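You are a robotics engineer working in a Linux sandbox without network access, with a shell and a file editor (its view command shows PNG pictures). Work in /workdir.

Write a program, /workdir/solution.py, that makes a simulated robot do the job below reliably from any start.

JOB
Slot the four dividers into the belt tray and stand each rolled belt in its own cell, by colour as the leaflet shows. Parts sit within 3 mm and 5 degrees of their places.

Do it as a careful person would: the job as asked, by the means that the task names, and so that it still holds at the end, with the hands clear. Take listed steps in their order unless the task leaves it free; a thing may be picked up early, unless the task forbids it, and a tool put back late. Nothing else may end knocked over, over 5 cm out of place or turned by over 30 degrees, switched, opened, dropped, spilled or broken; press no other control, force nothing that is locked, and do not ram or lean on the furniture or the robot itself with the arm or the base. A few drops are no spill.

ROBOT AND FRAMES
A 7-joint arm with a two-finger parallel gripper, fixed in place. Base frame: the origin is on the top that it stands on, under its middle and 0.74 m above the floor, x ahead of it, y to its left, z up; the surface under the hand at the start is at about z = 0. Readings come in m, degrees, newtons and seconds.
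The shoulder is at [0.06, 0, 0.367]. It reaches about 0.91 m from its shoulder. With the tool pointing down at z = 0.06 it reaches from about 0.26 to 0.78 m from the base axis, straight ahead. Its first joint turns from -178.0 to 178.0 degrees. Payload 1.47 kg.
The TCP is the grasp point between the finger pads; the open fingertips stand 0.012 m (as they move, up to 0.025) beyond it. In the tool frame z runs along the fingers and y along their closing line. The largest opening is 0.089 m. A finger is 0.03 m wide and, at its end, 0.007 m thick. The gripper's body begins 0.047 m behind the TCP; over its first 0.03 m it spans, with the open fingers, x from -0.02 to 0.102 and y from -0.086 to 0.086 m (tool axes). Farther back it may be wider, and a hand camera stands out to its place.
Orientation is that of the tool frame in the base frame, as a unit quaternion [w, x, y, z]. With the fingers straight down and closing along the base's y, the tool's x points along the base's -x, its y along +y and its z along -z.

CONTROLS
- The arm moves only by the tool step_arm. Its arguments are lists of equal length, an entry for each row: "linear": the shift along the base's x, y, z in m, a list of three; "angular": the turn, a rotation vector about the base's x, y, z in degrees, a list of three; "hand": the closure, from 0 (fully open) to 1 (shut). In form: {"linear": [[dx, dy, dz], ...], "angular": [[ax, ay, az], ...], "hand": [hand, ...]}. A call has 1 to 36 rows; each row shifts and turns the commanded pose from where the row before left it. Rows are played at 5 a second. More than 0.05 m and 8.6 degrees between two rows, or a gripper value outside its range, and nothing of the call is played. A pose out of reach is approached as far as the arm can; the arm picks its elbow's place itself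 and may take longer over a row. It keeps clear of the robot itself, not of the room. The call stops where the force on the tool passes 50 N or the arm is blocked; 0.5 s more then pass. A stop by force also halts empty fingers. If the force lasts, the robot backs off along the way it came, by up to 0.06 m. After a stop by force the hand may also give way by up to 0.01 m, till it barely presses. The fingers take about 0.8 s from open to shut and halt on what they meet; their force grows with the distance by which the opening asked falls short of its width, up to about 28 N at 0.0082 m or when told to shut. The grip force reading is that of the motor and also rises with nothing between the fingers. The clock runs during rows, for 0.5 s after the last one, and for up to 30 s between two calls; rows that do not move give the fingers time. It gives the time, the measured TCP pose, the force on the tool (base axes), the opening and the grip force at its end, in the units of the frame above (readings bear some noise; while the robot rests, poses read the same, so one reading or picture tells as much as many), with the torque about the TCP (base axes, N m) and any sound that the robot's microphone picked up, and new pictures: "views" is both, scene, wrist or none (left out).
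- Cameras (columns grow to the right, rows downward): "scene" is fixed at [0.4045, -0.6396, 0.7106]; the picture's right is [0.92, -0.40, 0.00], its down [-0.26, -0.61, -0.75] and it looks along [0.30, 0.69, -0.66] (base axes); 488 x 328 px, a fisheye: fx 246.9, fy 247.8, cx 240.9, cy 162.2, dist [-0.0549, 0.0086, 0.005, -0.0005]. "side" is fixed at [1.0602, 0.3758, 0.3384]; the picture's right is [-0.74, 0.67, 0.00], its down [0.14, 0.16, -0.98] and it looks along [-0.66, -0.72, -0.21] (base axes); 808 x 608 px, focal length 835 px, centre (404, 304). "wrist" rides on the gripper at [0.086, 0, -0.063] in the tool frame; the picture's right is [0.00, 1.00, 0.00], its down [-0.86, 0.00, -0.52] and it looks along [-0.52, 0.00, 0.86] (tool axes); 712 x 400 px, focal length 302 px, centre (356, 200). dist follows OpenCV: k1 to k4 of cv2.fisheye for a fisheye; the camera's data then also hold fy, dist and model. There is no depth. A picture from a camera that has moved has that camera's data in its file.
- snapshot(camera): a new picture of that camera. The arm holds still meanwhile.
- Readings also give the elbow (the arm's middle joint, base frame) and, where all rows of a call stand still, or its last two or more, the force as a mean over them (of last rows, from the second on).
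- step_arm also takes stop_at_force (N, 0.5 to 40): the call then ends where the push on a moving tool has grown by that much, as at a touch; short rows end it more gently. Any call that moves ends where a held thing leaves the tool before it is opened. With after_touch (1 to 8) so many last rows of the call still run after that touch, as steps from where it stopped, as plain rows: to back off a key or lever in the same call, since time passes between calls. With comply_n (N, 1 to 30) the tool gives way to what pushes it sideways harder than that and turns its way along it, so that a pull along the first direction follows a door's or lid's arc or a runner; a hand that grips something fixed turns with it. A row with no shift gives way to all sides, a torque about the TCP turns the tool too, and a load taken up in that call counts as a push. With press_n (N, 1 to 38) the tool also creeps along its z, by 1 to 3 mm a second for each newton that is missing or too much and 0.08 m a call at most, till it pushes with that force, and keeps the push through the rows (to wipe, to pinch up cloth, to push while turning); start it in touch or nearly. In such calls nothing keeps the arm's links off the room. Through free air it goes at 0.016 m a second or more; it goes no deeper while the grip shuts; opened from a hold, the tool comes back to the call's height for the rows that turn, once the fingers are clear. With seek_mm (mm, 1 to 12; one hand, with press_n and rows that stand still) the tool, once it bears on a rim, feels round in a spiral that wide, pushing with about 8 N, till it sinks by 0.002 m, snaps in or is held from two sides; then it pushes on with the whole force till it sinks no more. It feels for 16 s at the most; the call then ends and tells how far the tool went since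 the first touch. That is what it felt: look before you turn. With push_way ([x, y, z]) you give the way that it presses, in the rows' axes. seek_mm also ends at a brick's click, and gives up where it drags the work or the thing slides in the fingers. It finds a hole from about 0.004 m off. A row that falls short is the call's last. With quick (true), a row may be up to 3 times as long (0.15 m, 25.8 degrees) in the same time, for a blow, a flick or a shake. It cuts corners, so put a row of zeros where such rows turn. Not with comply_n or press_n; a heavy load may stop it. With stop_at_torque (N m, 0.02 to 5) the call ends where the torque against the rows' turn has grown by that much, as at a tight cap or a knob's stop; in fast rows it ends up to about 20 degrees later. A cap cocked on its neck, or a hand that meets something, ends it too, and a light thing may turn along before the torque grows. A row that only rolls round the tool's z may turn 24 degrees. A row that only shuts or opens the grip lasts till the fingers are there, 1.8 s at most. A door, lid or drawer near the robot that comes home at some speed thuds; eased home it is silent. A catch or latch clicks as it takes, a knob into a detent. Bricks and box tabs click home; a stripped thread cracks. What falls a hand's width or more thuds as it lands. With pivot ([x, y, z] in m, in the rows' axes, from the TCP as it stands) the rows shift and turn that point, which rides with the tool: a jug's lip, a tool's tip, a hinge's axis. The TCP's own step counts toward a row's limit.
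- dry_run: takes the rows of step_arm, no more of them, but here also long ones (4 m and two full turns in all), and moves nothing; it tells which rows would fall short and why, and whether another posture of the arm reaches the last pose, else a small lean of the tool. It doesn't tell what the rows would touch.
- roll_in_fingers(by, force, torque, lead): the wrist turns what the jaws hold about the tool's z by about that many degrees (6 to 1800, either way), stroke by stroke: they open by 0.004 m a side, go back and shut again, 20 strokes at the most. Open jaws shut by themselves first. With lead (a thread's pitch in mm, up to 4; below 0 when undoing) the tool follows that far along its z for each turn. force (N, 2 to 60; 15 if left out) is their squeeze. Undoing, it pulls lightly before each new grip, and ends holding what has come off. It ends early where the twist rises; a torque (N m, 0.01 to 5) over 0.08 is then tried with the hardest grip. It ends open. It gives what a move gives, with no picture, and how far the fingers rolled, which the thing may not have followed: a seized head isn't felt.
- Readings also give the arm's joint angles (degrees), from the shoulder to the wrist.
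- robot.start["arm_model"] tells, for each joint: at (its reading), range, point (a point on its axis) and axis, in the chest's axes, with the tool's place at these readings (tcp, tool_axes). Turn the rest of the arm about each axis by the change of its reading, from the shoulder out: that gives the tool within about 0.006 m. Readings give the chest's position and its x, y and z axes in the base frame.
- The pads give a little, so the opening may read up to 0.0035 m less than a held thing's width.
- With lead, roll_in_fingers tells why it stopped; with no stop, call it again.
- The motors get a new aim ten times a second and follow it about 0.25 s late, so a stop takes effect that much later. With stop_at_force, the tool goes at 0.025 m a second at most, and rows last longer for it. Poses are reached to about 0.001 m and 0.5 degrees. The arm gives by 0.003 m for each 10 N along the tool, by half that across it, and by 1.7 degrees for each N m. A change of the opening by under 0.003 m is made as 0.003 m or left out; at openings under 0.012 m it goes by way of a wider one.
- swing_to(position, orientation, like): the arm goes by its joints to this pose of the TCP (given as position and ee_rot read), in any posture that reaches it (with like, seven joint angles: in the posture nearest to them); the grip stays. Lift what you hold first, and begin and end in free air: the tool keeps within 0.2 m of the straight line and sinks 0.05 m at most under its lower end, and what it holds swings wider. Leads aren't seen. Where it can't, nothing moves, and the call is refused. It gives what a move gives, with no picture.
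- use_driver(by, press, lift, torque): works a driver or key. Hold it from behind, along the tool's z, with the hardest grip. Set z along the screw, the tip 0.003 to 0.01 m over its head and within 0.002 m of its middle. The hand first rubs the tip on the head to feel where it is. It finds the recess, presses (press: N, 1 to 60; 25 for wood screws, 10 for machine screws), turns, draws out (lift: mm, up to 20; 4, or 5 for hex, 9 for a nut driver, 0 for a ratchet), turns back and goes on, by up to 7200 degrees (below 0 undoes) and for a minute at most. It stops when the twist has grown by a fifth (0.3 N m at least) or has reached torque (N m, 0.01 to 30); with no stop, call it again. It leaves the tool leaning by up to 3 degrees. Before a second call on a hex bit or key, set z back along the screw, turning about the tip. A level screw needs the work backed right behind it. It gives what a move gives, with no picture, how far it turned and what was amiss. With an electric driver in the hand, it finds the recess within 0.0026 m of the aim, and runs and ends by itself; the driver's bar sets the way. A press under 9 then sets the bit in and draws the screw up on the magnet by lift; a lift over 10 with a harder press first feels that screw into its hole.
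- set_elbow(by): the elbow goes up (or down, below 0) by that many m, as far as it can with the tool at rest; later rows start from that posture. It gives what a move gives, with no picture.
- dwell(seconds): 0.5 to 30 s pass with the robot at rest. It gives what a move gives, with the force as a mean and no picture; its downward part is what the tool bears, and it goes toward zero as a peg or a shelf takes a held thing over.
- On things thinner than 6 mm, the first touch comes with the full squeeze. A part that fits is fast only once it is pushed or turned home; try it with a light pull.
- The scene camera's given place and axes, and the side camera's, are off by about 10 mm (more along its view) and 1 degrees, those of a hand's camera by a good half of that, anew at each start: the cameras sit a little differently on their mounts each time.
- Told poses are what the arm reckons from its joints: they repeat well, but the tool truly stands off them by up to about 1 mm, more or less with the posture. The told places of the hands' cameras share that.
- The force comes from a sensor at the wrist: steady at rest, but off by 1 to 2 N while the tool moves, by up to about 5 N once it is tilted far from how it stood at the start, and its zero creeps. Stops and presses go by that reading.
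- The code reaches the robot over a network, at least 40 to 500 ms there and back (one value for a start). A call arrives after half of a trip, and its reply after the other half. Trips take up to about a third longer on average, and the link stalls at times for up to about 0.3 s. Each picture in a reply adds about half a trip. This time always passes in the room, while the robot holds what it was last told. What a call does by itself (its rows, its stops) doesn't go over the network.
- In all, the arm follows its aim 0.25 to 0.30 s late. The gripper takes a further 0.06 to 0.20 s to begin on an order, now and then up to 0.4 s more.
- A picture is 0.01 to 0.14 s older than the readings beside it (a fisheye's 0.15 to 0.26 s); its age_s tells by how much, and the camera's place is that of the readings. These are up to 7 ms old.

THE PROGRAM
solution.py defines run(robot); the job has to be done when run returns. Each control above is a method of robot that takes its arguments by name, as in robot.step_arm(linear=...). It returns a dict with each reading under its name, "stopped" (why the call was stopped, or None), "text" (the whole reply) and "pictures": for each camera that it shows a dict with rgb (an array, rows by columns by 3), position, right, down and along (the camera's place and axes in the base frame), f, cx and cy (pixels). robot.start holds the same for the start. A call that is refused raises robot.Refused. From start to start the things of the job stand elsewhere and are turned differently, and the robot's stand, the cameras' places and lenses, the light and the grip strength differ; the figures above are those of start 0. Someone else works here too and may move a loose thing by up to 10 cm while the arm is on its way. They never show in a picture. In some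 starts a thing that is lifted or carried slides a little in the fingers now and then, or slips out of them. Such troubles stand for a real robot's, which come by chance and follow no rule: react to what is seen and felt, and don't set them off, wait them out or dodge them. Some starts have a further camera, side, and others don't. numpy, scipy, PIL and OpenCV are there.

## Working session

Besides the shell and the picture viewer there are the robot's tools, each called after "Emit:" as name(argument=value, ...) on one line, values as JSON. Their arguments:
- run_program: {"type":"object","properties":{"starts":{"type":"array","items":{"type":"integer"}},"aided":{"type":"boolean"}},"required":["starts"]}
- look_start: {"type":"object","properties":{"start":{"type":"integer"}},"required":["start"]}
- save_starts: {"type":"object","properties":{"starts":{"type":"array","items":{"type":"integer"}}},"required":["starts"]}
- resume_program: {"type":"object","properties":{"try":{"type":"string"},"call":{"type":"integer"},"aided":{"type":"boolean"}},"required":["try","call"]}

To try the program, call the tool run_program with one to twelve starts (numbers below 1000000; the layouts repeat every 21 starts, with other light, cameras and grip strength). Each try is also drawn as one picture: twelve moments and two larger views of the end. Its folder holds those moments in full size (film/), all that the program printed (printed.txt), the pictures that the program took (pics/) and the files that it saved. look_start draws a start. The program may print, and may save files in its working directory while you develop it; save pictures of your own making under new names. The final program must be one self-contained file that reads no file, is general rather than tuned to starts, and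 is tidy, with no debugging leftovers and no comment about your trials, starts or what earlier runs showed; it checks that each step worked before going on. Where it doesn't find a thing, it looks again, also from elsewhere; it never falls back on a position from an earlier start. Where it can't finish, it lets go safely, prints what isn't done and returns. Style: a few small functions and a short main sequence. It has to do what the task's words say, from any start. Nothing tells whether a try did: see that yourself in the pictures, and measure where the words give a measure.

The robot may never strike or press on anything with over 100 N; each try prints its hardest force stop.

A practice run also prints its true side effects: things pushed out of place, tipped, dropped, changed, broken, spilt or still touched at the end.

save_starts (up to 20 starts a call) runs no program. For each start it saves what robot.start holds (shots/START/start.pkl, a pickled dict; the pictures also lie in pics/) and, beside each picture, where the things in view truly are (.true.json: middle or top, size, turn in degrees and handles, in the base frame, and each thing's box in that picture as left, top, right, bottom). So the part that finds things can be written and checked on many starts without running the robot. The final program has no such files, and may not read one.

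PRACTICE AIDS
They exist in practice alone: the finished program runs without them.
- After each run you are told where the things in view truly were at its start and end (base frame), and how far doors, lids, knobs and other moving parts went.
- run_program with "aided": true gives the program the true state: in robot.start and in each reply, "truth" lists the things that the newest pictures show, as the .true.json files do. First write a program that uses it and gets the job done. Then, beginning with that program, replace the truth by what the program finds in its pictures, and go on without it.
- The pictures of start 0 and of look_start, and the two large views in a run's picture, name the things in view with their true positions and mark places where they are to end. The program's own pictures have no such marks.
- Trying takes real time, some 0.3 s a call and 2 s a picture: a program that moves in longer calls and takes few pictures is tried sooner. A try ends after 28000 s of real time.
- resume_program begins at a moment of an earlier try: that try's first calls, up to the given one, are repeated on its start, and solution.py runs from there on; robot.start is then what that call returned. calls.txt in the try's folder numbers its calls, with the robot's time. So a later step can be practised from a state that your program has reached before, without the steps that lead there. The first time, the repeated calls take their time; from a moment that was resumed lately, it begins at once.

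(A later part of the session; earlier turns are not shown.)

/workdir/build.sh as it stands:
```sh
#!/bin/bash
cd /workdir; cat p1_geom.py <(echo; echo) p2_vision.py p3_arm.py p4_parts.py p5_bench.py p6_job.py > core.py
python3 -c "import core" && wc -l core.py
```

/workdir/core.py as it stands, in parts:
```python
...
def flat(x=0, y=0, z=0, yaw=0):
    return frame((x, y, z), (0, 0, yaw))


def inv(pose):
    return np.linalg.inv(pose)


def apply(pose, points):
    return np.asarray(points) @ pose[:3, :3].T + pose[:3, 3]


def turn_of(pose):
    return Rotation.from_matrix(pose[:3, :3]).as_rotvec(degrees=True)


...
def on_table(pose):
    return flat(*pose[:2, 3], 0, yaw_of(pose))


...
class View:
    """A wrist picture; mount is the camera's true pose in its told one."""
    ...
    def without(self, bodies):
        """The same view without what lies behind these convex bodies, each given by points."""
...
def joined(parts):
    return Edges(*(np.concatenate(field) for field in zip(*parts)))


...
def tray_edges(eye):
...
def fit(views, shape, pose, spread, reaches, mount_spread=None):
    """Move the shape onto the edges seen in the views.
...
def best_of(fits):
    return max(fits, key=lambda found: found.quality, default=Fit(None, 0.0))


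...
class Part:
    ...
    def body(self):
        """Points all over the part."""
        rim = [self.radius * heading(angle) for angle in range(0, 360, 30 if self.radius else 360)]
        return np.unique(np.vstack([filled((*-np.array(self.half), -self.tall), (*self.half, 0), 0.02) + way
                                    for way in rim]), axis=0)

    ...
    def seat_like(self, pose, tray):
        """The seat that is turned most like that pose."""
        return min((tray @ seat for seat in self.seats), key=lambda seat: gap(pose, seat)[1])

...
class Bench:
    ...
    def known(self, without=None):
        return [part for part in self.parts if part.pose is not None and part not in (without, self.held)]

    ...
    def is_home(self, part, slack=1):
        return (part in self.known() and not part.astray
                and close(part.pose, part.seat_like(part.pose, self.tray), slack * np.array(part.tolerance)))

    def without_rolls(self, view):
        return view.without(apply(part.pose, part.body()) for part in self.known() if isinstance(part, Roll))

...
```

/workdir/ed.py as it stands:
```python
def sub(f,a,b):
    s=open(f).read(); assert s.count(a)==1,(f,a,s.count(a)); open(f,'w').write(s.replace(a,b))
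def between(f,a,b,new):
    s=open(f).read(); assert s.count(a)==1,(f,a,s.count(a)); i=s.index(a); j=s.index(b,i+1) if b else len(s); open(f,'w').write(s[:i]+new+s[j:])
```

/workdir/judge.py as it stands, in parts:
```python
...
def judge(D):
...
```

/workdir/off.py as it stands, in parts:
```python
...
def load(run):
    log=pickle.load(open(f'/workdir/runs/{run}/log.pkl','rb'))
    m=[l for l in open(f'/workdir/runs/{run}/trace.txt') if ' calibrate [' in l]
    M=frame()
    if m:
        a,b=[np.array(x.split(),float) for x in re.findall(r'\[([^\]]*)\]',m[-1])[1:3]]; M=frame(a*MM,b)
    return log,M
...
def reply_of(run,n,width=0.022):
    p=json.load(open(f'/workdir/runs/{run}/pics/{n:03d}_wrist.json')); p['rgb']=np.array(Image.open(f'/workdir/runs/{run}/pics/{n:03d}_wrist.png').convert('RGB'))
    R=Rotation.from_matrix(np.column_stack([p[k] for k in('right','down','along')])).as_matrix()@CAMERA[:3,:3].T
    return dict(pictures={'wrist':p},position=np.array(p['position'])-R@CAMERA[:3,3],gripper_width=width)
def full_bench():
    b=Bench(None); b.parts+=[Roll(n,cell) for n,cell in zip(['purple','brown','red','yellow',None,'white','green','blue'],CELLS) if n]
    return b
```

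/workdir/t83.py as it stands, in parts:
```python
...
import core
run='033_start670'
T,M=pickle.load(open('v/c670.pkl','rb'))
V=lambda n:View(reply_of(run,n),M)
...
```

```bash
cd /workdir && python3 - <<'E'
from ed import between
between('p5_bench.py','    def without_rolls(self, view):','        found = best_of(fits) if','''    def fit_tray(self, views, start, spread, reaches):
        """Fit the tray with the dividers that sit in it."""
        rolls = [apply(part.pose, part.body()) for part in self.known() if isinstance(part, Roll)]
        grid = [edges for part in self.parts[:4] if self.is_home(part) for edges in part.seated_edges]
        return fit([view.without(rolls) for view in views], lambda eye: joined([tray_edges(eye)] + grid),
                   start, spread, reaches)

    def lined_up(self, view):
        """The view with the arm's small error taken out, as the tray in it shows."""
        found, view = self.fit_tray([view], self.tray, (2, 2, 2, 0.3, 0.3, 0.3), (4, 3, 2, 2)), copy(view)
        view.pose = self.tray @ inv(found.pose) @ view.pose
        return view

    def track_tray(self, views):
        """Follow a small shift of the tray; a dim view will do to confirm that it stands where it stood."""
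        fits = [self.fit_tray(views, on_table(self.tray) @ flat(*shift), (3, 3, 1, 0, 0, 1), (10, 6, 4, 3, 2))
                for shift in product((0, -0.005, 0.005), repeat=2)]
''')
E
./build.sh; awk 'length>120' core.py; OMP_NUM_THREADS=1 python3 t84.py; cat > t85.py <<'E'
from off import *
run='033_start670'
T,M=pickle.load(open('v/c670.pkl','rb'))
V=lambda n:View(reply_of(run,n),M)
b=full_bench(); b.tray=T; b.board=T@flat(y=.035)
for p in b.parts[:4]: p.pose=T@p.seats[0]
vs=[V(178),V(182)]; t=time.process_time(); b.track_tray(vs); print('track s',time.process_time()-t)
ws=[b.lined_up(v) for v in vs]
for p in b.parts[:4]:
    f=fit(ws,p.edges,p.pose,p.in_cell,(6,4,3,2,2)); d=inv(p.seat_like(f.pose,b.tray))@f.pose; print(p.name,d[:3,3]*1000,turn_of(d),'q%.2f'%f.quality)
E
OMP_NUM_THREADS=1 python3 t85.py
```

```text
1603 core.py
('lined', 'long') 19 [ 0.26 -0.08 -0.15  0.11  0.77] [0.35 0.27 0.17 0.08 0.07] [1.02 0.86 0.56 0.25] 0.59
('plain', 'long') 19 [ 0.38 -0.02  0.31  0.16  0.76] [0.5  0.26 0.4  0.13 0.06] [1.59 0.84 1.39 0.44] 0.59
('lined', 'roll') 49 [ 0.26  0.03 -0.24  0.34  0.88] [0.41 0.36 0.25 0.15 0.04] [1.11 0.78 0.9  0.8 ] 0.8
('plain', 'roll') 49 [0.24 0.05 0.08 0.28 0.88] [0.36 0.35 0.31 0.15 0.04] [0.97 0.75 0.62 0.63] 0.81
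('lined', 'short') 39 [ 0.2  -0.15  0.2   0.1   0.84] [0.32 0.3  0.21 0.07 0.06] [0.96 0.88 0.54 0.27] 0.69
('plain', 'short') 39 [ 0.19 -0.13  0.34  0.12  0.83] [0.31 0.31 0.26 0.08 0.05] [0.96 1.01 0.84 0.35] 0.7
track s 0.33696183
long divider [ 0.29 -0.13 -0.24] [-0.01  0.15 -0.04] q0.76
left short divider [0.11 0.1  0.54] [ 0.01 -0.17 -0.03] q0.86
middle short divider [-0.25  0.08  0.34] [-0.02  0.28 -0.02] q0.86
right short divider [-0.36  0.06  0.21] [-0.02  0.29 -0.03] q0.83
```

```bash
cd /workdir && cp core.py core_034.py && cp core.py solution.py && cat extra.txt && diff core_029.py solution.py
```

```text
948c948,949
<         pinches = [*product((0.014,), range(-20, 30, 10)), (0.0052, 0), *product((0.024,), range(-20, 50, 10))]
---
>         pinches = [(0.004, 0), (0.0052, 0), *product((0.014,), range(-20, 30, 10)),
>                    *product((0.024,), range(-20, 50, 10))]
1084a1086,1098
>     def fit_tray(self, views, start, spread, reaches):
>         """Fit the tray with the dividers that sit in it."""
>         rolls = [apply(part.pose, part.body()) for part in self.known() if isinstance(part, Roll)]
>         grid = [edges for part in self.parts[:4] if self.is_home(part) for edges in part.seated_edges]
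>         return fit([view.without(rolls) for view in views], lambda eye: joined([tray_edges(eye)] + grid),
>                    start, spread, reaches)
> 
>     def lined_up(self, view):
>         """The view with the arm's small error taken out, as the tray in it shows."""
>         found, view = self.fit_tray([view], self.tray, (2, 2, 2, 0.3, 0.3, 0.3), (4, 3, 2, 2)), copy(view)
>         view.pose = self.tray @ inv(found.pose) @ view.pose
>         return view
> 
1087,1091c1101,1102
<         views = [view.without(apply(part.pose, part.body()) for part in self.known() if isinstance(part, Roll))
<                  for view in views]
<         grid = [edges for part in self.parts[:4] if self.is_home(part) for edges in part.seated_edges]
<         fits = [fit(views, lambda eye: joined([tray_edges(eye)] + grid), on_table(self.tray) @ flat(*shift),
<                     (3, 3, 1, 0, 0, 1), (10, 6, 4, 3, 2)) for shift in product((0, -0.005, 0.005), repeat=2)]
---
>         fits = [self.fit_tray(views, on_table(self.tray) @ flat(*shift), (3, 3, 1, 0, 0, 1), (10, 6, 4, 3, 2))
>                 for shift in product((0, -0.005, 0.005), repeat=2)]
1184c1195
<             return [TRAY_FLOOR]
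---
>             return [self.tray[2, 3] + TRAY_FLOOR]
1269c1280,1283
<         self.note(part, found.pose)
---
>         # Down in its grooves a short divider is the right way up, though the crossing looks like its notch.
>         righted = found.pose @ flat(z=-part.tall) @ FLIP
>         slotted = part in self.parts[1:4] and close(righted, part.seat_like(righted, self.tray), (0.008, 8))
>         self.note(part, righted if slotted else found.pose)
1543a1558
>     views = [bench.lined_up(view) for view in views]
```

Emit:
run_program(starts=[677,678,679,680,681,682,683,684,685,686,687,688])

```text
start 677: the program ran to its end; ended at 550 s after 324 calls; force stops 0; side effects: none; picture: runs/034_start677/film.png
truly, at the start (base frame, m): long divider middle [0.395, 0.42, 0.025], turned -90.0 degrees; short divider middle [0.345, 0.61, 0.025], turned 0.0 degrees; short divider middle [0.345, 0.66, 0.025], turned 0.0 degrees; short divider middle [0.345, 0.71, 0.025], turned 0.0 degrees; purple belt roll middle [0.282, 0.2, 0.029], turned 32.0 degrees; brown belt roll middle [0.196, 0.713, 0.029], turned -22.0 degrees; red belt roll middle [0.396, 0.211, 0.029], turned 92.0 degrees; yellow belt roll middle [0.198, 0.181, 0.029], turned -173.0 degrees; blue belt roll middle [0.154, 0.628, 0.029], turned 98.0 degrees; green belt roll middle [0.275, 0.114, 0.029], turned 52.0 degrees; white belt roll middle [0.368, 0.11, 0.029], turned -104.0 degrees; belt tray middle [0.255, 0.42, 0.028], turned -90.0 degrees; belt board middle [0.29, 0.42, 0.01], turned -90.0 degrees
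truly, at the end (base frame, m): long divider middle [0.255, 0.42, 0.031], turned -90.0 degrees; short divider middle [0.255, 0.489, 0.031], turned 0.0 degrees; short divider middle [0.255, 0.42, 0.031], turned 0.0 degrees; short divider middle [0.255, 0.351, 0.031], turned 0.0 degrees; purple belt roll middle [0.287, 0.524, 0.035], turned -151.0 degrees; brown belt roll middle [0.287, 0.454, 0.035], turned -151.0 degrees; red belt roll middle [0.288, 0.386, 0.035], turned -151.0 degrees; yellow belt roll middle [0.286, 0.317, 0.035], turned -153.0 degrees; blue belt roll middle [0.219, 0.524, 0.035], turned -152.0 degrees; green belt roll middle [0.219, 0.455, 0.035], turned -151.0 degrees; white belt roll middle [0.218, 0.386, 0.035], turned -151.0 degrees; belt tray middle [0.255, 0.42, 0.028], turned -90.0 degrees; belt board middle [0.29, 0.42, 0.01], turned -90.0 degrees; leaflet middle [0.539, 0.414, 0.133], turned -89.0 degrees

start 678: the program ran to its end; ended at 556 s after 309 calls; force stops 0; side effects: none; picture: runs/034_start678/film.png
truly, at the start (base frame, m): long divider middle [0.395, 0.37, 0.025], turned -90.0 degrees; short divider middle [0.345, 0.56, 0.025], turned 0.0 degrees; short divider middle [0.345, 0.61, 0.025], turned 0.0 degrees; short divider middle [0.345, 0.66, 0.025], turned 0.0 degrees; purple belt roll middle [0.288, 0.165, 0.029], turned -150.0 degrees; brown belt roll middle [0.208, 0.654, 0.029], turned -125.0 degrees; red belt roll middle [0.379, 0.151, 0.029], turned 11.0 degrees; yellow belt roll middle [0.198, 0.131, 0.029], turned -173.0 degrees; blue belt roll middle [0.203, 0.569, 0.029], turned -138.0 degrees; green belt roll middle [0.288, 0.079, 0.029], turned -130.0 degrees; white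 belt roll middle [0.378, 0.059, 0.029], turned 89.0 degrees; belt tray middle [0.255, 0.37, 0.028], turned -90.0 degrees; belt board middle [0.29, 0.37, 0.01], turned -90.0 degrees
truly, at the end (base frame, m): long divider middle [0.255, 0.37, 0.031], turned -90.0 degrees; short divider middle [0.255, 0.44, 0.031], turned 0.0 degrees; short divider middle [0.256, 0.371, 0.031], turned 0.0 degrees; short divider middle [0.255, 0.302, 0.031], turned 0.0 degrees; purple belt roll middle [0.288, 0.474, 0.035], turned -151.0 degrees; brown belt roll middle [0.288, 0.405, 0.035], turned -151.0 degrees; red belt roll middle [0.288, 0.336, 0.035], turned -151.0 degrees; yellow belt roll middle [0.288, 0.267, 0.035], turned -151.0 degrees; blue belt roll middle [0.219, 0.474, 0.035], turned -151.0 degrees; green belt roll middle [0.219, 0.405, 0.035], turned -152.0 degrees; white belt roll middle [0.218, 0.337, 0.035], turned -154.0 degrees; belt tray middle [0.255, 0.37, 0.028], turned -90.0 degrees; belt board middle [0.29, 0.37, 0.01], turned -90.0 degrees; leaflet middle [0.535, 0.37, 0.133], turned -90.0 degrees

start 679: the program ran to its end; ended at 655 s after 348 calls; force stops 0; side effects: none; picture: runs/034_start679/film.png
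truly, at the start (base frame, m): long divider middle [0.395, 0.32, 0.025], turned -90.0 degrees; short divider middle [0.345, 0.51, 0.025], turned 0.0 degrees; short divider middle [0.345, 0.56, 0.025], turned 0.0 degrees; short divider middle [0.345, 0.61, 0.025], turned 0.0 degrees; purple belt roll middle [0.288, 0.115, 0.029], turned -150.0 degrees; brown belt roll middle [0.184, 0.623, 0.029], turned 148.0 degrees; red belt roll middle [0.378, 0.12, 0.029], turned -156.0 degrees; yellow belt roll middle [0.198, 0.081, 0.029], turned -173.0 degrees; blue belt roll middle [0.169, 0.516, 0.029], turned 31.0 degrees; green belt roll middle [0.277, 0.03, 0.029], turned -76.0 degrees; white belt roll middle [0.378, 0.035, 0.029], turned -168.0 degrees; belt tray middle [0.255, 0.32, 0.028], turned -90.0 degrees; belt board middle [0.29, 0.32, 0.01], turned -90.0 degrees; leaflet middle [0.535, 0.32, 0.133], turned -90.0 degrees
truly, at the end (base frame, m): long divider middle [0.255, 0.32, 0.031], turned -90.0 degrees; short divider middle [0.255, 0.389, 0.031], turned 0.0 degrees; short divider middle [0.255, 0.32, 0.031], turned 0.0 degrees; short divider middle [0.255, 0.251, 0.031], turned 0.0 degrees; purple belt roll middle [0.287, 0.423, 0.035], turned -151.0 degrees; brown belt roll middle [0.288, 0.355, 0.035], turned -150.0 degrees; red belt roll middle [0.287, 0.285, 0.035], turned -151.0 degrees; yellow belt roll middle [0.288, 0.217, 0.035], turned -153.0 degrees; blue belt roll middle [0.219, 0.423, 0.035], turned -151.0 degrees; green belt roll middle [0.219, 0.354, 0.035], turned -151.0 degrees; white belt roll middle [0.218, 0.285, 0.035], turned -151.0 degrees; belt tray middle [0.255, 0.32, 0.028], turned -90.0 degrees; belt board middle [0.29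, 0.32, 0.01], turned -90.0 degrees; leaflet middle [0.535, 0.32, 0.133], turned -90.0 degrees

start 680: the program ran to its end; ended at 589 s after 353 calls; force stops 0; side effects: none; picture: runs/034_start680/film.png
truly, at the start (base frame, m): long divider middle [0.395, 0.42, 0.025], turned -90.0 degrees; short divider middle [0.345, 0.61, 0.025], turned 0.0 degrees; short divider middle [0.345, 0.66, 0.025], turned 0.0 degrees; short divider middle [0.345, 0.71, 0.025], turned 0.0 degrees; purple belt roll middle [0.288, 0.215, 0.029], turned -150.0 degrees; brown belt roll middle [0.147, 0.68, 0.029], turned -93.0 degrees; red belt roll middle [0.389, 0.208, 0.029], turned -122.0 degrees; yellow belt roll middle [0.198, 0.181, 0.029], turned -173.0 degrees; blue belt roll middle [0.135, 0.607, 0.026], turned 19.0 degrees; green belt roll middle [0.225, 0.101, 0.029], turned -72.0 degrees; white belt roll middle [0.306, 0.135, 0.029], turned -20.0 degrees; belt tray middle [0.255, 0.42, 0.028], turned -90.0 degrees; belt board middle [0.29, 0.42, 0.01], turned -90.0 degrees; leaflet middle [0.535, 0.42, 0.133], turned -90.0 degrees
truly, at the end (base frame, m): long divider middle [0.256, 0.42, 0.031], turned -90.0 degrees; short divider middle [0.256, 0.49, 0.031], turned 0.0 degrees; short divider middle [0.256, 0.42, 0.031], turned 0.0 degrees; short divider middle [0.256, 0.352, 0.031], turned 0.0 degrees; purple belt roll middle [0.288, 0.524, 0.035], turned -151.0 degrees; brown belt roll middle [0.288, 0.456, 0.035], turned -151.0 degrees; red belt roll middle [0.288, 0.387, 0.035], turned -153.0 degrees; yellow belt roll middle [0.288, 0.317, 0.035], turned -153.0 degrees; blue belt roll middle [0.219, 0.524, 0.035], turned -150.0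 degrees; green belt roll middle [0.219, 0.455, 0.035], turned -148.0 degrees; white belt roll middle [0.219, 0.386, 0.035], turned -151.0 degrees; belt tray middle [0.255, 0.42, 0.028], turned -90.0 degrees; belt board middle [0.29, 0.42, 0.01], turned -90.0 degrees; leaflet middle [0.535, 0.42, 0.133], turned -90.0 degrees
Going on, as the red belt isn't in its place yet.

start 681: the program ran to its end; ended at 615 s after 328 calls; force stops 0; side effects: none; picture: runs/034_start681/film.png
truly, at the start (base frame, m): long divider middle [0.576, 0.018, 0.025], turned -135.0 degrees; short divider middle [0.675, 0.188, 0.025], turned -45.0 degrees; short divider middle [0.711, 0.223, 0.025], turned -45.0 degrees; short divider middle [0.746, 0.258, 0.025], turned -45.0 degrees; purple belt roll middle [0.357, -0.03, 0.029], turned 29.0 degrees; brown belt roll middle [0.638, 0.371, 0.029], turned 6.0 degrees; red belt roll middle [0.423, -0.112, 0.029], turned 159.0 degrees; yellow belt roll middle [0.268, -0.012, 0.029], turned 142.0 degrees; blue belt roll middle [0.581, 0.295, 0.029], turned 177.0 degrees; green belt roll middle [0.234, -0.09, 0.029], turned -64.0 degrees; white belt roll middle [0.363, -0.171, 0.029], turned 148.0 degrees; belt tray middle [0.477, 0.117, 0.028], turned -135.0 degrees; belt board middle [0.502, 0.092, 0.01], turned -135.0 degrees
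truly, at the end (base frame, m): long divider middle [0.477, 0.117, 0.031], turned -135.0 degrees; short divider middle [0.526, 0.166, 0.031], turned 135.0 degrees; short divider middle [0.478, 0.117, 0.031], turned 135.0 degrees; short divider middle [0.429, 0.068, 0.031], turned -45.0 degrees; purple belt roll middle [0.574, 0.166, 0.035], turned 162.0 degrees; brown belt roll middle [0.525, 0.118, 0.035], turned 165.0 degrees; red belt roll middle [0.476, 0.07, 0.035], turned 165.0 degrees; yellow belt roll middle [0.427, 0.02, 0.035], turned 164.0 degrees; blue belt roll middle [0.524, 0.216, 0.035], turned 165.0 degrees; green belt roll middle [0.476, 0.166, 0.035], turned 164.0 degrees; white belt roll middle [0.427, 0.118, 0.035], turned 164.0 degrees; belt tray middle [0.477, 0.117, 0.028], turned -135.0 degrees; belt board middle [0.502, 0.092, 0.01], turned -135.0 degrees; leaflet middle [0.675, -0.081, 0.133], turned -135.0 degrees

start 682: the program ran to its end; ended at 543 s after 317 calls; force stops 0; side effects: none; picture: runs/034_start682/film.png
truly, at the start (base frame, m): long divider middle [0.395, 0.42, 0.025], turned -90.0 degrees; short divider middle [0.345, 0.61, 0.025], turned 0.0 degrees; short divider middle [0.345, 0.66, 0.025], turned 0.0 degrees; short divider middle [0.345, 0.71, 0.025], turned 0.0 degrees; purple belt roll middle [0.288, 0.215, 0.029], turned -150.0 degrees; brown belt roll middle [0.208, 0.704, 0.029], turned -125.0 degrees; red belt roll middle [0.378, 0.22, 0.029], turned -156.0 degrees; yellow belt roll middle [0.198, 0.181, 0.029], turned -173.0 degrees; blue belt roll middle [0.18, 0.623, 0.029], turned 156.0 degrees; green belt roll middle [0.302, 0.122, 0.029], turned -158.0 degrees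; white belt roll middle [0.389, 0.115, 0.029], turned -113.0 degrees; belt tray middle [0.255, 0.42, 0.028], turned -90.0 degrees; belt board middle [0.29, 0.42, 0.01], turned -90.0 degrees; leaflet middle [0.543, 0.376, 0.133], turned -89.0 degrees
truly, at the end (base frame, m): long divider middle [0.255, 0.421, 0.031], turned -90.0 degrees; short divider middle [0.255, 0.49, 0.031], turned 0.0 degrees; short divider middle [0.255, 0.421, 0.031], turned 0.0 degrees; short divider middle [0.255, 0.352, 0.031], turned 0.0 degrees; purple belt roll middle [0.287, 0.524, 0.035], turned -152.0 degrees; brown belt roll middle [0.288, 0.455, 0.035], turned -150.0 degrees; red belt roll middle [0.288, 0.386, 0.035], turned -151.0 degrees; yellow belt roll middle [0.287, 0.317, 0.035], turned -150.0 degrees; blue belt roll middle [0.219, 0.524, 0.035], turned -151.0 degrees; green belt roll middle [0.219, 0.455, 0.035], turned -150.0 degrees; white belt roll middle [0.218, 0.387, 0.035], turned -151.0 degrees; belt tray middle [0.255, 0.42, 0.028], turned -90.0 degrees; belt board middle [0.29, 0.42, 0.01], turned -90.0 degrees; leaflet middle [0.543, 0.376, 0.133], turned -89.0 degrees

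start 683: the program ran to its end; ended at 630 s after 346 calls; force stops 0; side effects: none; picture: runs/034_start683/film.png
truly, at the start (base frame, m): long divider middle [0.42, -0.395, 0.025], turned 180.0 degrees; short divider middle [0.61, -0.345, 0.025], turned -90.0 degrees; short divider middle [0.66, -0.345, 0.025], turned -90.0 degrees; short divider middle [0.71, -0.345, 0.025], turned -90.0 degrees; purple belt roll middle [0.215, -0.288, 0.029], turned 120.0 degrees; brown belt roll middle [0.733, -0.208, 0.029], turned -66.0 degrees; red belt roll middle [0.22, -0.378, 0.029], turned 114.0 degrees; yellow belt roll middle [0.181, -0.198, 0.029], turned 97.0 degrees; blue belt roll middle [0.619, -0.203, 0.029], turned 132.0 degrees; green belt roll middle [0.129, -0.288, 0.029], turned 140.0 degrees; white belt roll middle [0.114, -0.403, 0.029], turned 123.0 degrees; leaflet middle [0.42, -0.535, 0.133], turned 180.0 degrees; belt tray middle [0.42, -0.255, 0.028], turned 180.0 degrees; belt board middle [0.42, -0.29, 0.01], turned 180.0 degrees
truly, at the end (base frame, m): long divider middle [0.42, -0.255, 0.031], turned 180.0 degrees; short divider middle [0.489, -0.255, 0.031], turned 90.0 degrees; short divider middle [0.42, -0.255, 0.031], turned -90.0 degrees; short divider middle [0.351, -0.255, 0.031], turned -90.0 degrees; purple belt roll middle [0.524, -0.287, 0.035], turned 119.0 degrees; brown belt roll middle [0.455, -0.287, 0.035], turned 118.0 degrees; red belt roll middle [0.386, -0.286, 0.035], turned 119.0 degrees; yellow belt roll middle [0.318, -0.287, 0.035], turned 120.0 degrees; blue belt roll middle [0.523, -0.219, 0.035], turned 119.0 degrees; green belt roll middle [0.454, -0.219, 0.035], turned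 117.0 degrees; white belt roll middle [0.386, -0.217, 0.035], turned 117.0 degrees; belt tray middle [0.42, -0.255, 0.028], turned 180.0 degrees; belt board middle [0.42, -0.29, 0.01], turned 180.0 degrees; leaflet middle [0.42, -0.535, 0.133], turned 180.0 degrees
Going on, as the white belt isn't in its place yet.

start 684: the program ran to its end; ended at 1100 s after 504 calls; force stops 0; side effects: none; picture: runs/034_start684/film.png
truly, at the start (base frame, m): long divider middle [0.42, -0.395, 0.025], turned 180.0 degrees; short divider middle [0.61, -0.345, 0.025], turned -90.0 degrees; short divider middle [0.66, -0.345, 0.025], turned -90.0 degrees; short divider middle [0.71, -0.345, 0.025], turned -90.0 degrees; purple belt roll middle [0.215, -0.288, 0.029], turned 120.0 degrees; brown belt roll middle [0.707, -0.131, 0.025], turned -21.0 degrees; red belt roll middle [0.213, -0.37, 0.029], turned 171.0 degrees; yellow belt roll middle [0.181, -0.198, 0.029], turned 97.0 degrees; blue belt roll middle [0.652, -0.22, 0.029], turned 18.0 degrees; green belt roll middle [0.114, -0.274, 0.029], turned -112.0 degrees; white belt roll middle [0.135, -0.378, 0.029], turned 102.0 degrees; belt tray middle [0.42, -0.255, 0.028], turned 180.0 degrees; belt board middle [0.42, -0.29, 0.01], turned 180.0 degrees; leaflet middle [0.42, -0.535, 0.133], turned 180.0 degrees
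truly, at the end (base frame, m): long divider middle [0.42, -0.256, 0.031], turned -180.0 degrees; short divider middle [0.489, -0.256, 0.031], turned 90.0 degrees; short divider middle [0.42, -0.256, 0.031], turned -90.0 degrees; short divider middle [0.351, -0.256, 0.031], turned -90.0 degrees; purple belt roll middle [0.524, -0.289, 0.035], turned 119.0 degrees; brown belt roll middle [0.454, -0.288, 0.035], turned 120.0 degrees; red belt roll middle [0.387, -0.289, 0.035], turned 119.0 degrees; yellow belt roll middle [0.317, -0.288, 0.035], turned 117.0 degrees; blue belt roll middle [0.524, -0.22, 0.035], turned 119.0 degrees; green belt roll middle [0.455, -0.22, 0.035], turned 119.0 degrees; white belt roll middle [0.387, -0.22, 0.035], turned 119.0 degrees; belt tray middle [0.42, -0.256, 0.028], turned -180.0 degrees; belt board middle [0.42, -0.29, 0.01], turned 180.0 degrees; leaflet middle [0.42, -0.535, 0.133], turned 180.0 degrees
Going on, as the brown belt slipped out.
Going on, as the green belt slipped out.
Going on, as the green belt slipped out.

start 685: the program ran to its end; ended at 526 s after 317 calls; force stops 0; side effects: none; picture: runs/034_start685/film.png
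truly, at the start (base frame, m): long divider middle [0.395, 0.42, 0.025], turned -90.0 degrees; short divider middle [0.345, 0.61, 0.025], turned 0.0 degrees; short divider middle [0.345, 0.66, 0.025], turned 0.0 degrees; short divider middle [0.345, 0.71, 0.025], turned 0.0 degrees; purple belt roll middle [0.273, 0.23, 0.029], turned -8.0 degrees; brown belt roll middle [0.163, 0.726, 0.029], turned -113.0 degrees; red belt roll middle [0.379, 0.231, 0.029], turned 41.0 degrees; yellow belt roll middle [0.198, 0.181, 0.029], turned -173.0 degrees; blue belt roll middle [0.174, 0.616, 0.029], turned 61.0 degrees; green belt roll middle [0.228, 0.105, 0.029], turned -70.0 degrees; white belt roll middle [0.324, 0.103, 0.029], turned 27.0 degrees; belt tray middle [0.255, 0.42, 0.028], turned -90.0 degrees; belt board middle [0.29, 0.42, 0.01], turned -90.0 degrees
truly, at the end (base frame, m): long divider middle [0.255, 0.42, 0.031], turned -90.0 degrees; short divider middle [0.256, 0.489, 0.031], turned 0.0 degrees; short divider middle [0.255, 0.42, 0.031], turned 0.0 degrees; short divider middle [0.255, 0.351, 0.031], turned 0.0 degrees; purple belt roll middle [0.288, 0.522, 0.035], turned -151.0 degrees; brown belt roll middle [0.288, 0.454, 0.035], turned -152.0 degrees; red belt roll middle [0.288, 0.385, 0.035], turned -152.0 degrees; yellow belt roll middle [0.288, 0.317, 0.035], turned -153.0 degrees; blue belt roll middle [0.219, 0.523, 0.035], turned -151.0 degrees; green belt roll middle [0.22, 0.455, 0.035], turned -150.0 degrees; white belt roll middle [0.219, 0.386, 0.035], turned -151.0 degrees; belt tray middle [0.255, 0.42, 0.028], turned -90.0 degrees; belt board middle [0.29, 0.42, 0.01], turned -90.0 degrees; leaflet middle [0.535, 0.42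, 0.133], turned -90.0 degrees

start 686: the program ran to its end; ended at 520 s after 308 calls; force stops 0; side effects: none; picture: runs/034_start686/film.png
truly, at the start (base frame, m): long divider middle [0.395, 0.37, 0.025], turned -90.0 degrees; short divider middle [0.345, 0.56, 0.025], turned 0.0 degrees; short divider middle [0.345, 0.61, 0.025], turned 0.0 degrees; short divider middle [0.345, 0.66, 0.025], turned 0.0 degrees; purple belt roll middle [0.288, 0.165, 0.029], turned -150.0 degrees; brown belt roll middle [0.208, 0.654, 0.029], turned -125.0 degrees; red belt roll middle [0.378, 0.17, 0.029], turned -156.0 degrees; yellow belt roll middle [0.198, 0.131, 0.029], turned -173.0 degrees; blue belt roll middle [0.175, 0.575, 0.029], turned -173.0 degrees; green belt roll middle [0.288, 0.079, 0.029], turned -130.0 degrees; white belt roll middle [0.412, 0.095, 0.029], turned 89.0 degrees; belt tray middle [0.255, 0.37, 0.028], turned -90.0 degrees; belt board middle [0.29, 0.37, 0.01], turned -90.0 degrees; leaflet middle [0.535, 0.37, 0.133], turned -90.0 degrees
truly, at the end (base frame, m): long divider middle [0.255, 0.37, 0.031], turned -90.0 degrees; short divider middle [0.255, 0.439, 0.031], turned 0.0 degrees; short divider middle [0.255, 0.37, 0.031], turned 0.0 degrees; short divider middle [0.255, 0.301, 0.031], turned 0.0 degrees; purple belt roll middle [0.287, 0.473, 0.035], turned -151.0 degrees; brown belt roll middle [0.288, 0.404, 0.035], turned -151.0 degrees; red belt roll middle [0.287, 0.335, 0.035], turned -151.0 degrees; yellow belt roll middle [0.288, 0.267, 0.035], turned -151.0 degrees; blue belt roll middle [0.219, 0.472, 0.035], turned -151.0 degrees; green belt roll middle [0.219, 0.404, 0.035],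 turned -150.0 degrees; white belt roll middle [0.219, 0.335, 0.035], turned -152.0 degrees; belt tray middle [0.255, 0.37, 0.028], turned -90.0 degrees; belt board middle [0.29, 0.37, 0.01], turned -90.0 degrees; leaflet middle [0.535, 0.37, 0.133], turned -90.0 degrees

start 687: the program ran to its end; ended at 634 s after 379 calls; force stops 0; side effects: none; picture: runs/034_start687/film.png
truly, at the start (base frame, m): long divider middle [0.395, 0.42, 0.025], turned -90.0 degrees; short divider middle [0.345, 0.61, 0.025], turned 0.0 degrees; short divider middle [0.345, 0.66, 0.025], turned 0.0 degrees; short divider middle [0.345, 0.71, 0.025], turned 0.0 degrees; purple belt roll middle [0.288, 0.215, 0.029], turned -150.0 degrees; brown belt roll middle [0.189, 0.694, 0.029], turned 92.0 degrees; red belt roll middle [0.369, 0.233, 0.029], turned -170.0 degrees; yellow belt roll middle [0.198, 0.181, 0.029], turned -173.0 degrees; blue belt roll middle [0.148, 0.616, 0.029], turned -79.0 degrees; green belt roll middle [0.288, 0.129, 0.029], turned -130.0 degrees; white belt roll middle [0.388, 0.106, 0.029], turned -177.0 degrees; leaflet middle [0.543, 0.37, 0.133], turned -92.0 degrees; belt board middle [0.29, 0.42, 0.01], turned -90.0 degrees; belt tray middle [0.255, 0.42, 0.028], turned -90.0 degrees
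truly, at the end (base frame, m): long divider middle [0.255, 0.42, 0.031], turned -90.0 degrees; short divider middle [0.255, 0.489, 0.031], turned 0.0 degrees; short divider middle [0.255, 0.42, 0.031], turned 0.0 degrees; short divider middle [0.255, 0.351, 0.031], turned 0.0 degrees; purple belt roll middle [0.287, 0.523, 0.035], turned -150.0 degrees; brown belt roll middle [0.288, 0.455, 0.035], turned -150.0 degrees; red belt roll middle [0.288, 0.386, 0.035], turned -151.0 degrees; yellow belt roll middle [0.288, 0.317, 0.035], turned -151.0 degrees; blue belt roll middle [0.22, 0.523, 0.035], turned -149.0 degrees; green belt roll middle [0.22, 0.455, 0.035], turned -153.0 degrees; white belt roll middle [0.22, 0.386, 0.035], turned -149.0 degrees; belt tray middle [0.255, 0.42, 0.028], turned -90.0 degrees; belt board middle [0.29, 0.42, 0.01], turned -90.0 degrees; leaflet middle [0.543, 0.37, 0.133], turned -92.0 degrees
Going on, as the yellow belt slipped out.
Going on, as the green belt isn't in its place yet.

start 688: the program ran to its end; ended at 537 s after 333 calls; force stops 0; side effects: none; picture: runs/034_start688/film.png
truly, at the start (base frame, m): long divider middle [0.395, 0.42, 0.025], turned -90.0 degrees; short divider middle [0.345, 0.61, 0.025], turned 0.0 degrees; short divider middle [0.345, 0.66, 0.025], turned 0.0 degrees; short divider middle [0.345, 0.71, 0.025], turned 0.0 degrees; purple belt roll middle [0.288, 0.215, 0.029], turned -150.0 degrees; brown belt roll middle [0.151, 0.713, 0.029], turned 69.0 degrees; red belt roll middle [0.378, 0.22, 0.029], turned -156.0 degrees; yellow belt roll middle [0.198, 0.181, 0.029], turned -173.0 degrees; blue belt roll middle [0.203, 0.619, 0.029], turned -138.0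 degrees; green belt roll middle [0.255, 0.103, 0.029], turned -10.0 degrees; white belt roll middle [0.378, 0.135, 0.029], turned -168.0 degrees; leaflet middle [0.537, 0.371, 0.133], turned -91.0 degrees; belt tray middle [0.255, 0.42, 0.028], turned -90.0 degrees; belt board middle [0.29, 0.42, 0.01], turned -90.0 degrees
truly, at the end (base frame, m): long divider middle [0.255, 0.42, 0.031], turned -90.0 degrees; short divider middle [0.256, 0.489, 0.031], turned 0.0 degrees; short divider middle [0.255, 0.421, 0.031], turned 0.0 degrees; short divider middle [0.255, 0.351, 0.031], turned 0.0 degrees; purple belt roll middle [0.287, 0.524, 0.035], turned -151.0 degrees; brown belt roll middle [0.288, 0.455, 0.035], turned -150.0 degrees; red belt roll middle [0.288, 0.386, 0.035], turned -151.0 degrees; yellow belt roll middle [0.288, 0.317, 0.035], turned -153.0 degrees; blue belt roll middle [0.219, 0.524, 0.035], turned -151.0 degrees; green belt roll middle [0.219, 0.454, 0.035], turned -150.0 degrees; white belt roll middle [0.219, 0.387, 0.035], turned -151.0 degrees; belt tray middle [0.255, 0.42, 0.028], turned -90.0 degrees; belt board middle [0.29, 0.42, 0.01], turned -90.0 degrees; leaflet middle [0.537, 0.371, 0.133], turned -91.0 degrees
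```

```bash
cd /workdir && cat > judge6.py <<'E'
import io,contextlib
with contextlib.redirect_stdout(io.StringIO()): from judge import judge
D={677:"255 420 -90|255 420 -90|255 489 0|255 420 0|255 351 0|287 524 -151|287 454 -151|288 386 -151|286 317 -153|219 524 -152|219 455 -151|218 386 -151",
678:"255 370 -90|255 370 -90|255 440 0|256 371 0|255 302 0|288 474 -151|288 405 -151|288 336 -151|288 267 -151|219 474 -151|219 405 -152|218 337 -154",
679:"255 320 -90|255 320 -90|255 389 0|255 320 0|255 251 0|287 423 -151|288 355 -150|287 285 -151|288 217 -153|219 423 -151|219 354 -151|218 285 -151",
680:"255 420 -90|256 420 -90|256 490 0|256 420 0|256 352 0|288 524 -151|288 456 -151|288 387 -153|288 317 -153|219 524 -150|219 455 -148|219 386 -151",
681:"477 117 -135|477 117 -135|526 166 135|478 117 135|429 68 -45|574 166 162|525 118 165|476 70 165|427 20 164|524 216 165|476 166 164|427 118 164",
682:"255 420 -90|255 421 -90|255 490 0|255 421 0|255 352 0|287 524 -152|288 455 -150|288 386 -151|287 317 -150|219 524 -151|219 455 -150|218 387 -151",
683:"420 -255 180|420 -255 180|489 -255 90|420 -255 -90|351 -255 -90|524 -287 119|455 -287 118|386 -286 119|318 -287 120|523 -219 119|454 -219 117|386 -217 117",
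684:"420 -256 180|420 -256 180|489 -256 90|420 -256 -90|351 -256 -90|524 -289 119|454 -288 120|387 -289 119|317 -288 117|524 -220 119|455 -220 119|387 -220 119",
685:"255 420 -90|255 420 -90|256 489 0|255 420 0|255 351 0|288 522 -151|288 454 -152|288 385 -152|288 317 -153|219 523 -151|220 455 -150|219 386 -151",
686:"255 370 -90|255 370 -90|255 439 0|255 370 0|255 301 0|287 473 -151|288 404 -151|287 335 -151|288 267 -151|219 472 -151|219 404 -150|219 335 -152",
687:"255 420 -90|255 420 -90|255 489 0|255 420 0|255 351 0|287 523 -150|288 455 -150|288 386 -151|288 317 -151|220 523 -149|220 455 -153|220 386 -149",
688:"255 420 -90|255 420 -90|256 489 0|255 421 0|255 351 0|287 524 -151|288 455 -150|288 386 -151|288 317 -153|219 524 -151|219 454 -150|219 387 -151"}
judge(D)
E
python3 judge6.py
python3 - <<'E'
import cv2,numpy as np
ims=[]
for s in range(677,689):
    im=cv2.imread(f'/workdir/runs/034_start{s}/film.png')[620:980,640:1280]; im=cv2.resize(im,(480,270),interpolation=cv2.INTER_AREA); cv2.putText(im,str(s),(4,20),0,0.7,(255,255,255),2); ims.append(im)
cv2.imwrite('/workdir/v/ends.png',np.vstack([np.hstack(ims[i:i+4]) for i in range(0,12,4)]))
E
cmp solution.py runs/034_start688/solution.py && echo "tested file = final file"; grep -n "#" solution.py | grep -v -- "-----"; awk 'length>120' solution.py | wc -l; grep -cE "open\(|pickle|truth|import os" solution.py
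```

```text
677 div 0.0 mm  roll axis 1.5 mm  roll box-centre 3.5 mm  turn 2
678 div 1.4 mm  roll axis 1.9 mm  roll box-centre 2.9 mm  turn 3
679 div 0.0 mm  roll axis 1.3 mm  roll box-centre 2.5 mm  turn 2
680 div 1.4 mm  roll axis 2.2 mm  roll box-centre 2.1 mm  turn 3
681 div 1.0 mm  roll axis 1.8 mm  roll box-centre 2.3 mm  turn 2
682 div 1.0 mm  roll axis 2.0 mm  roll box-centre 2.9 mm  turn 1
683 div 0.0 mm  roll axis 2.0 mm  roll box-centre 3.5 mm  turn 2
684 div 0.0 mm  roll axis 2.2 mm  roll box-centre 2.5 mm  turn 2
685 div 1.0 mm  roll axis 2.1 mm  roll box-centre 2.1 mm  turn 2
686 div 0.0 mm  roll axis 1.3 mm  roll box-centre 2.5 mm  turn 1
687 div 0.0 mm  roll axis 2.1 mm  roll box-centre 2.5 mm  turn 2
688 div 1.0 mm  roll axis 2.2 mm  roll box-centre 2.5 mm  turn 2
mean axis offset [-0.75  0.61] sd [0.64 0.62]
tested file = final file
21:# The kit.
33:# The robot.
120:# A top face, a rectangle grown by a radius, with all that lies under it.
228:# Points on a shape's edges, the edges' directions, the ways off the shape across them,
229:# and the colour direction in which the shape stands out there (zero if unknown).
787:# The hand's pose in the part's frame, a lean of the whole hand that lasts only until the part is lifted,
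788:# the part's width between the pads, and the opening with which the hand comes and goes.
893:        # Flat on the tray's front wall with the top edge standing out, where a finger gets under it.
1059:    # ---- the tray, the board and the leaflet
1145:    # ---- the parts
1280:        # Down in its grooves a short divider is the right way up, though the crossing looks like its notch.
0
0
```

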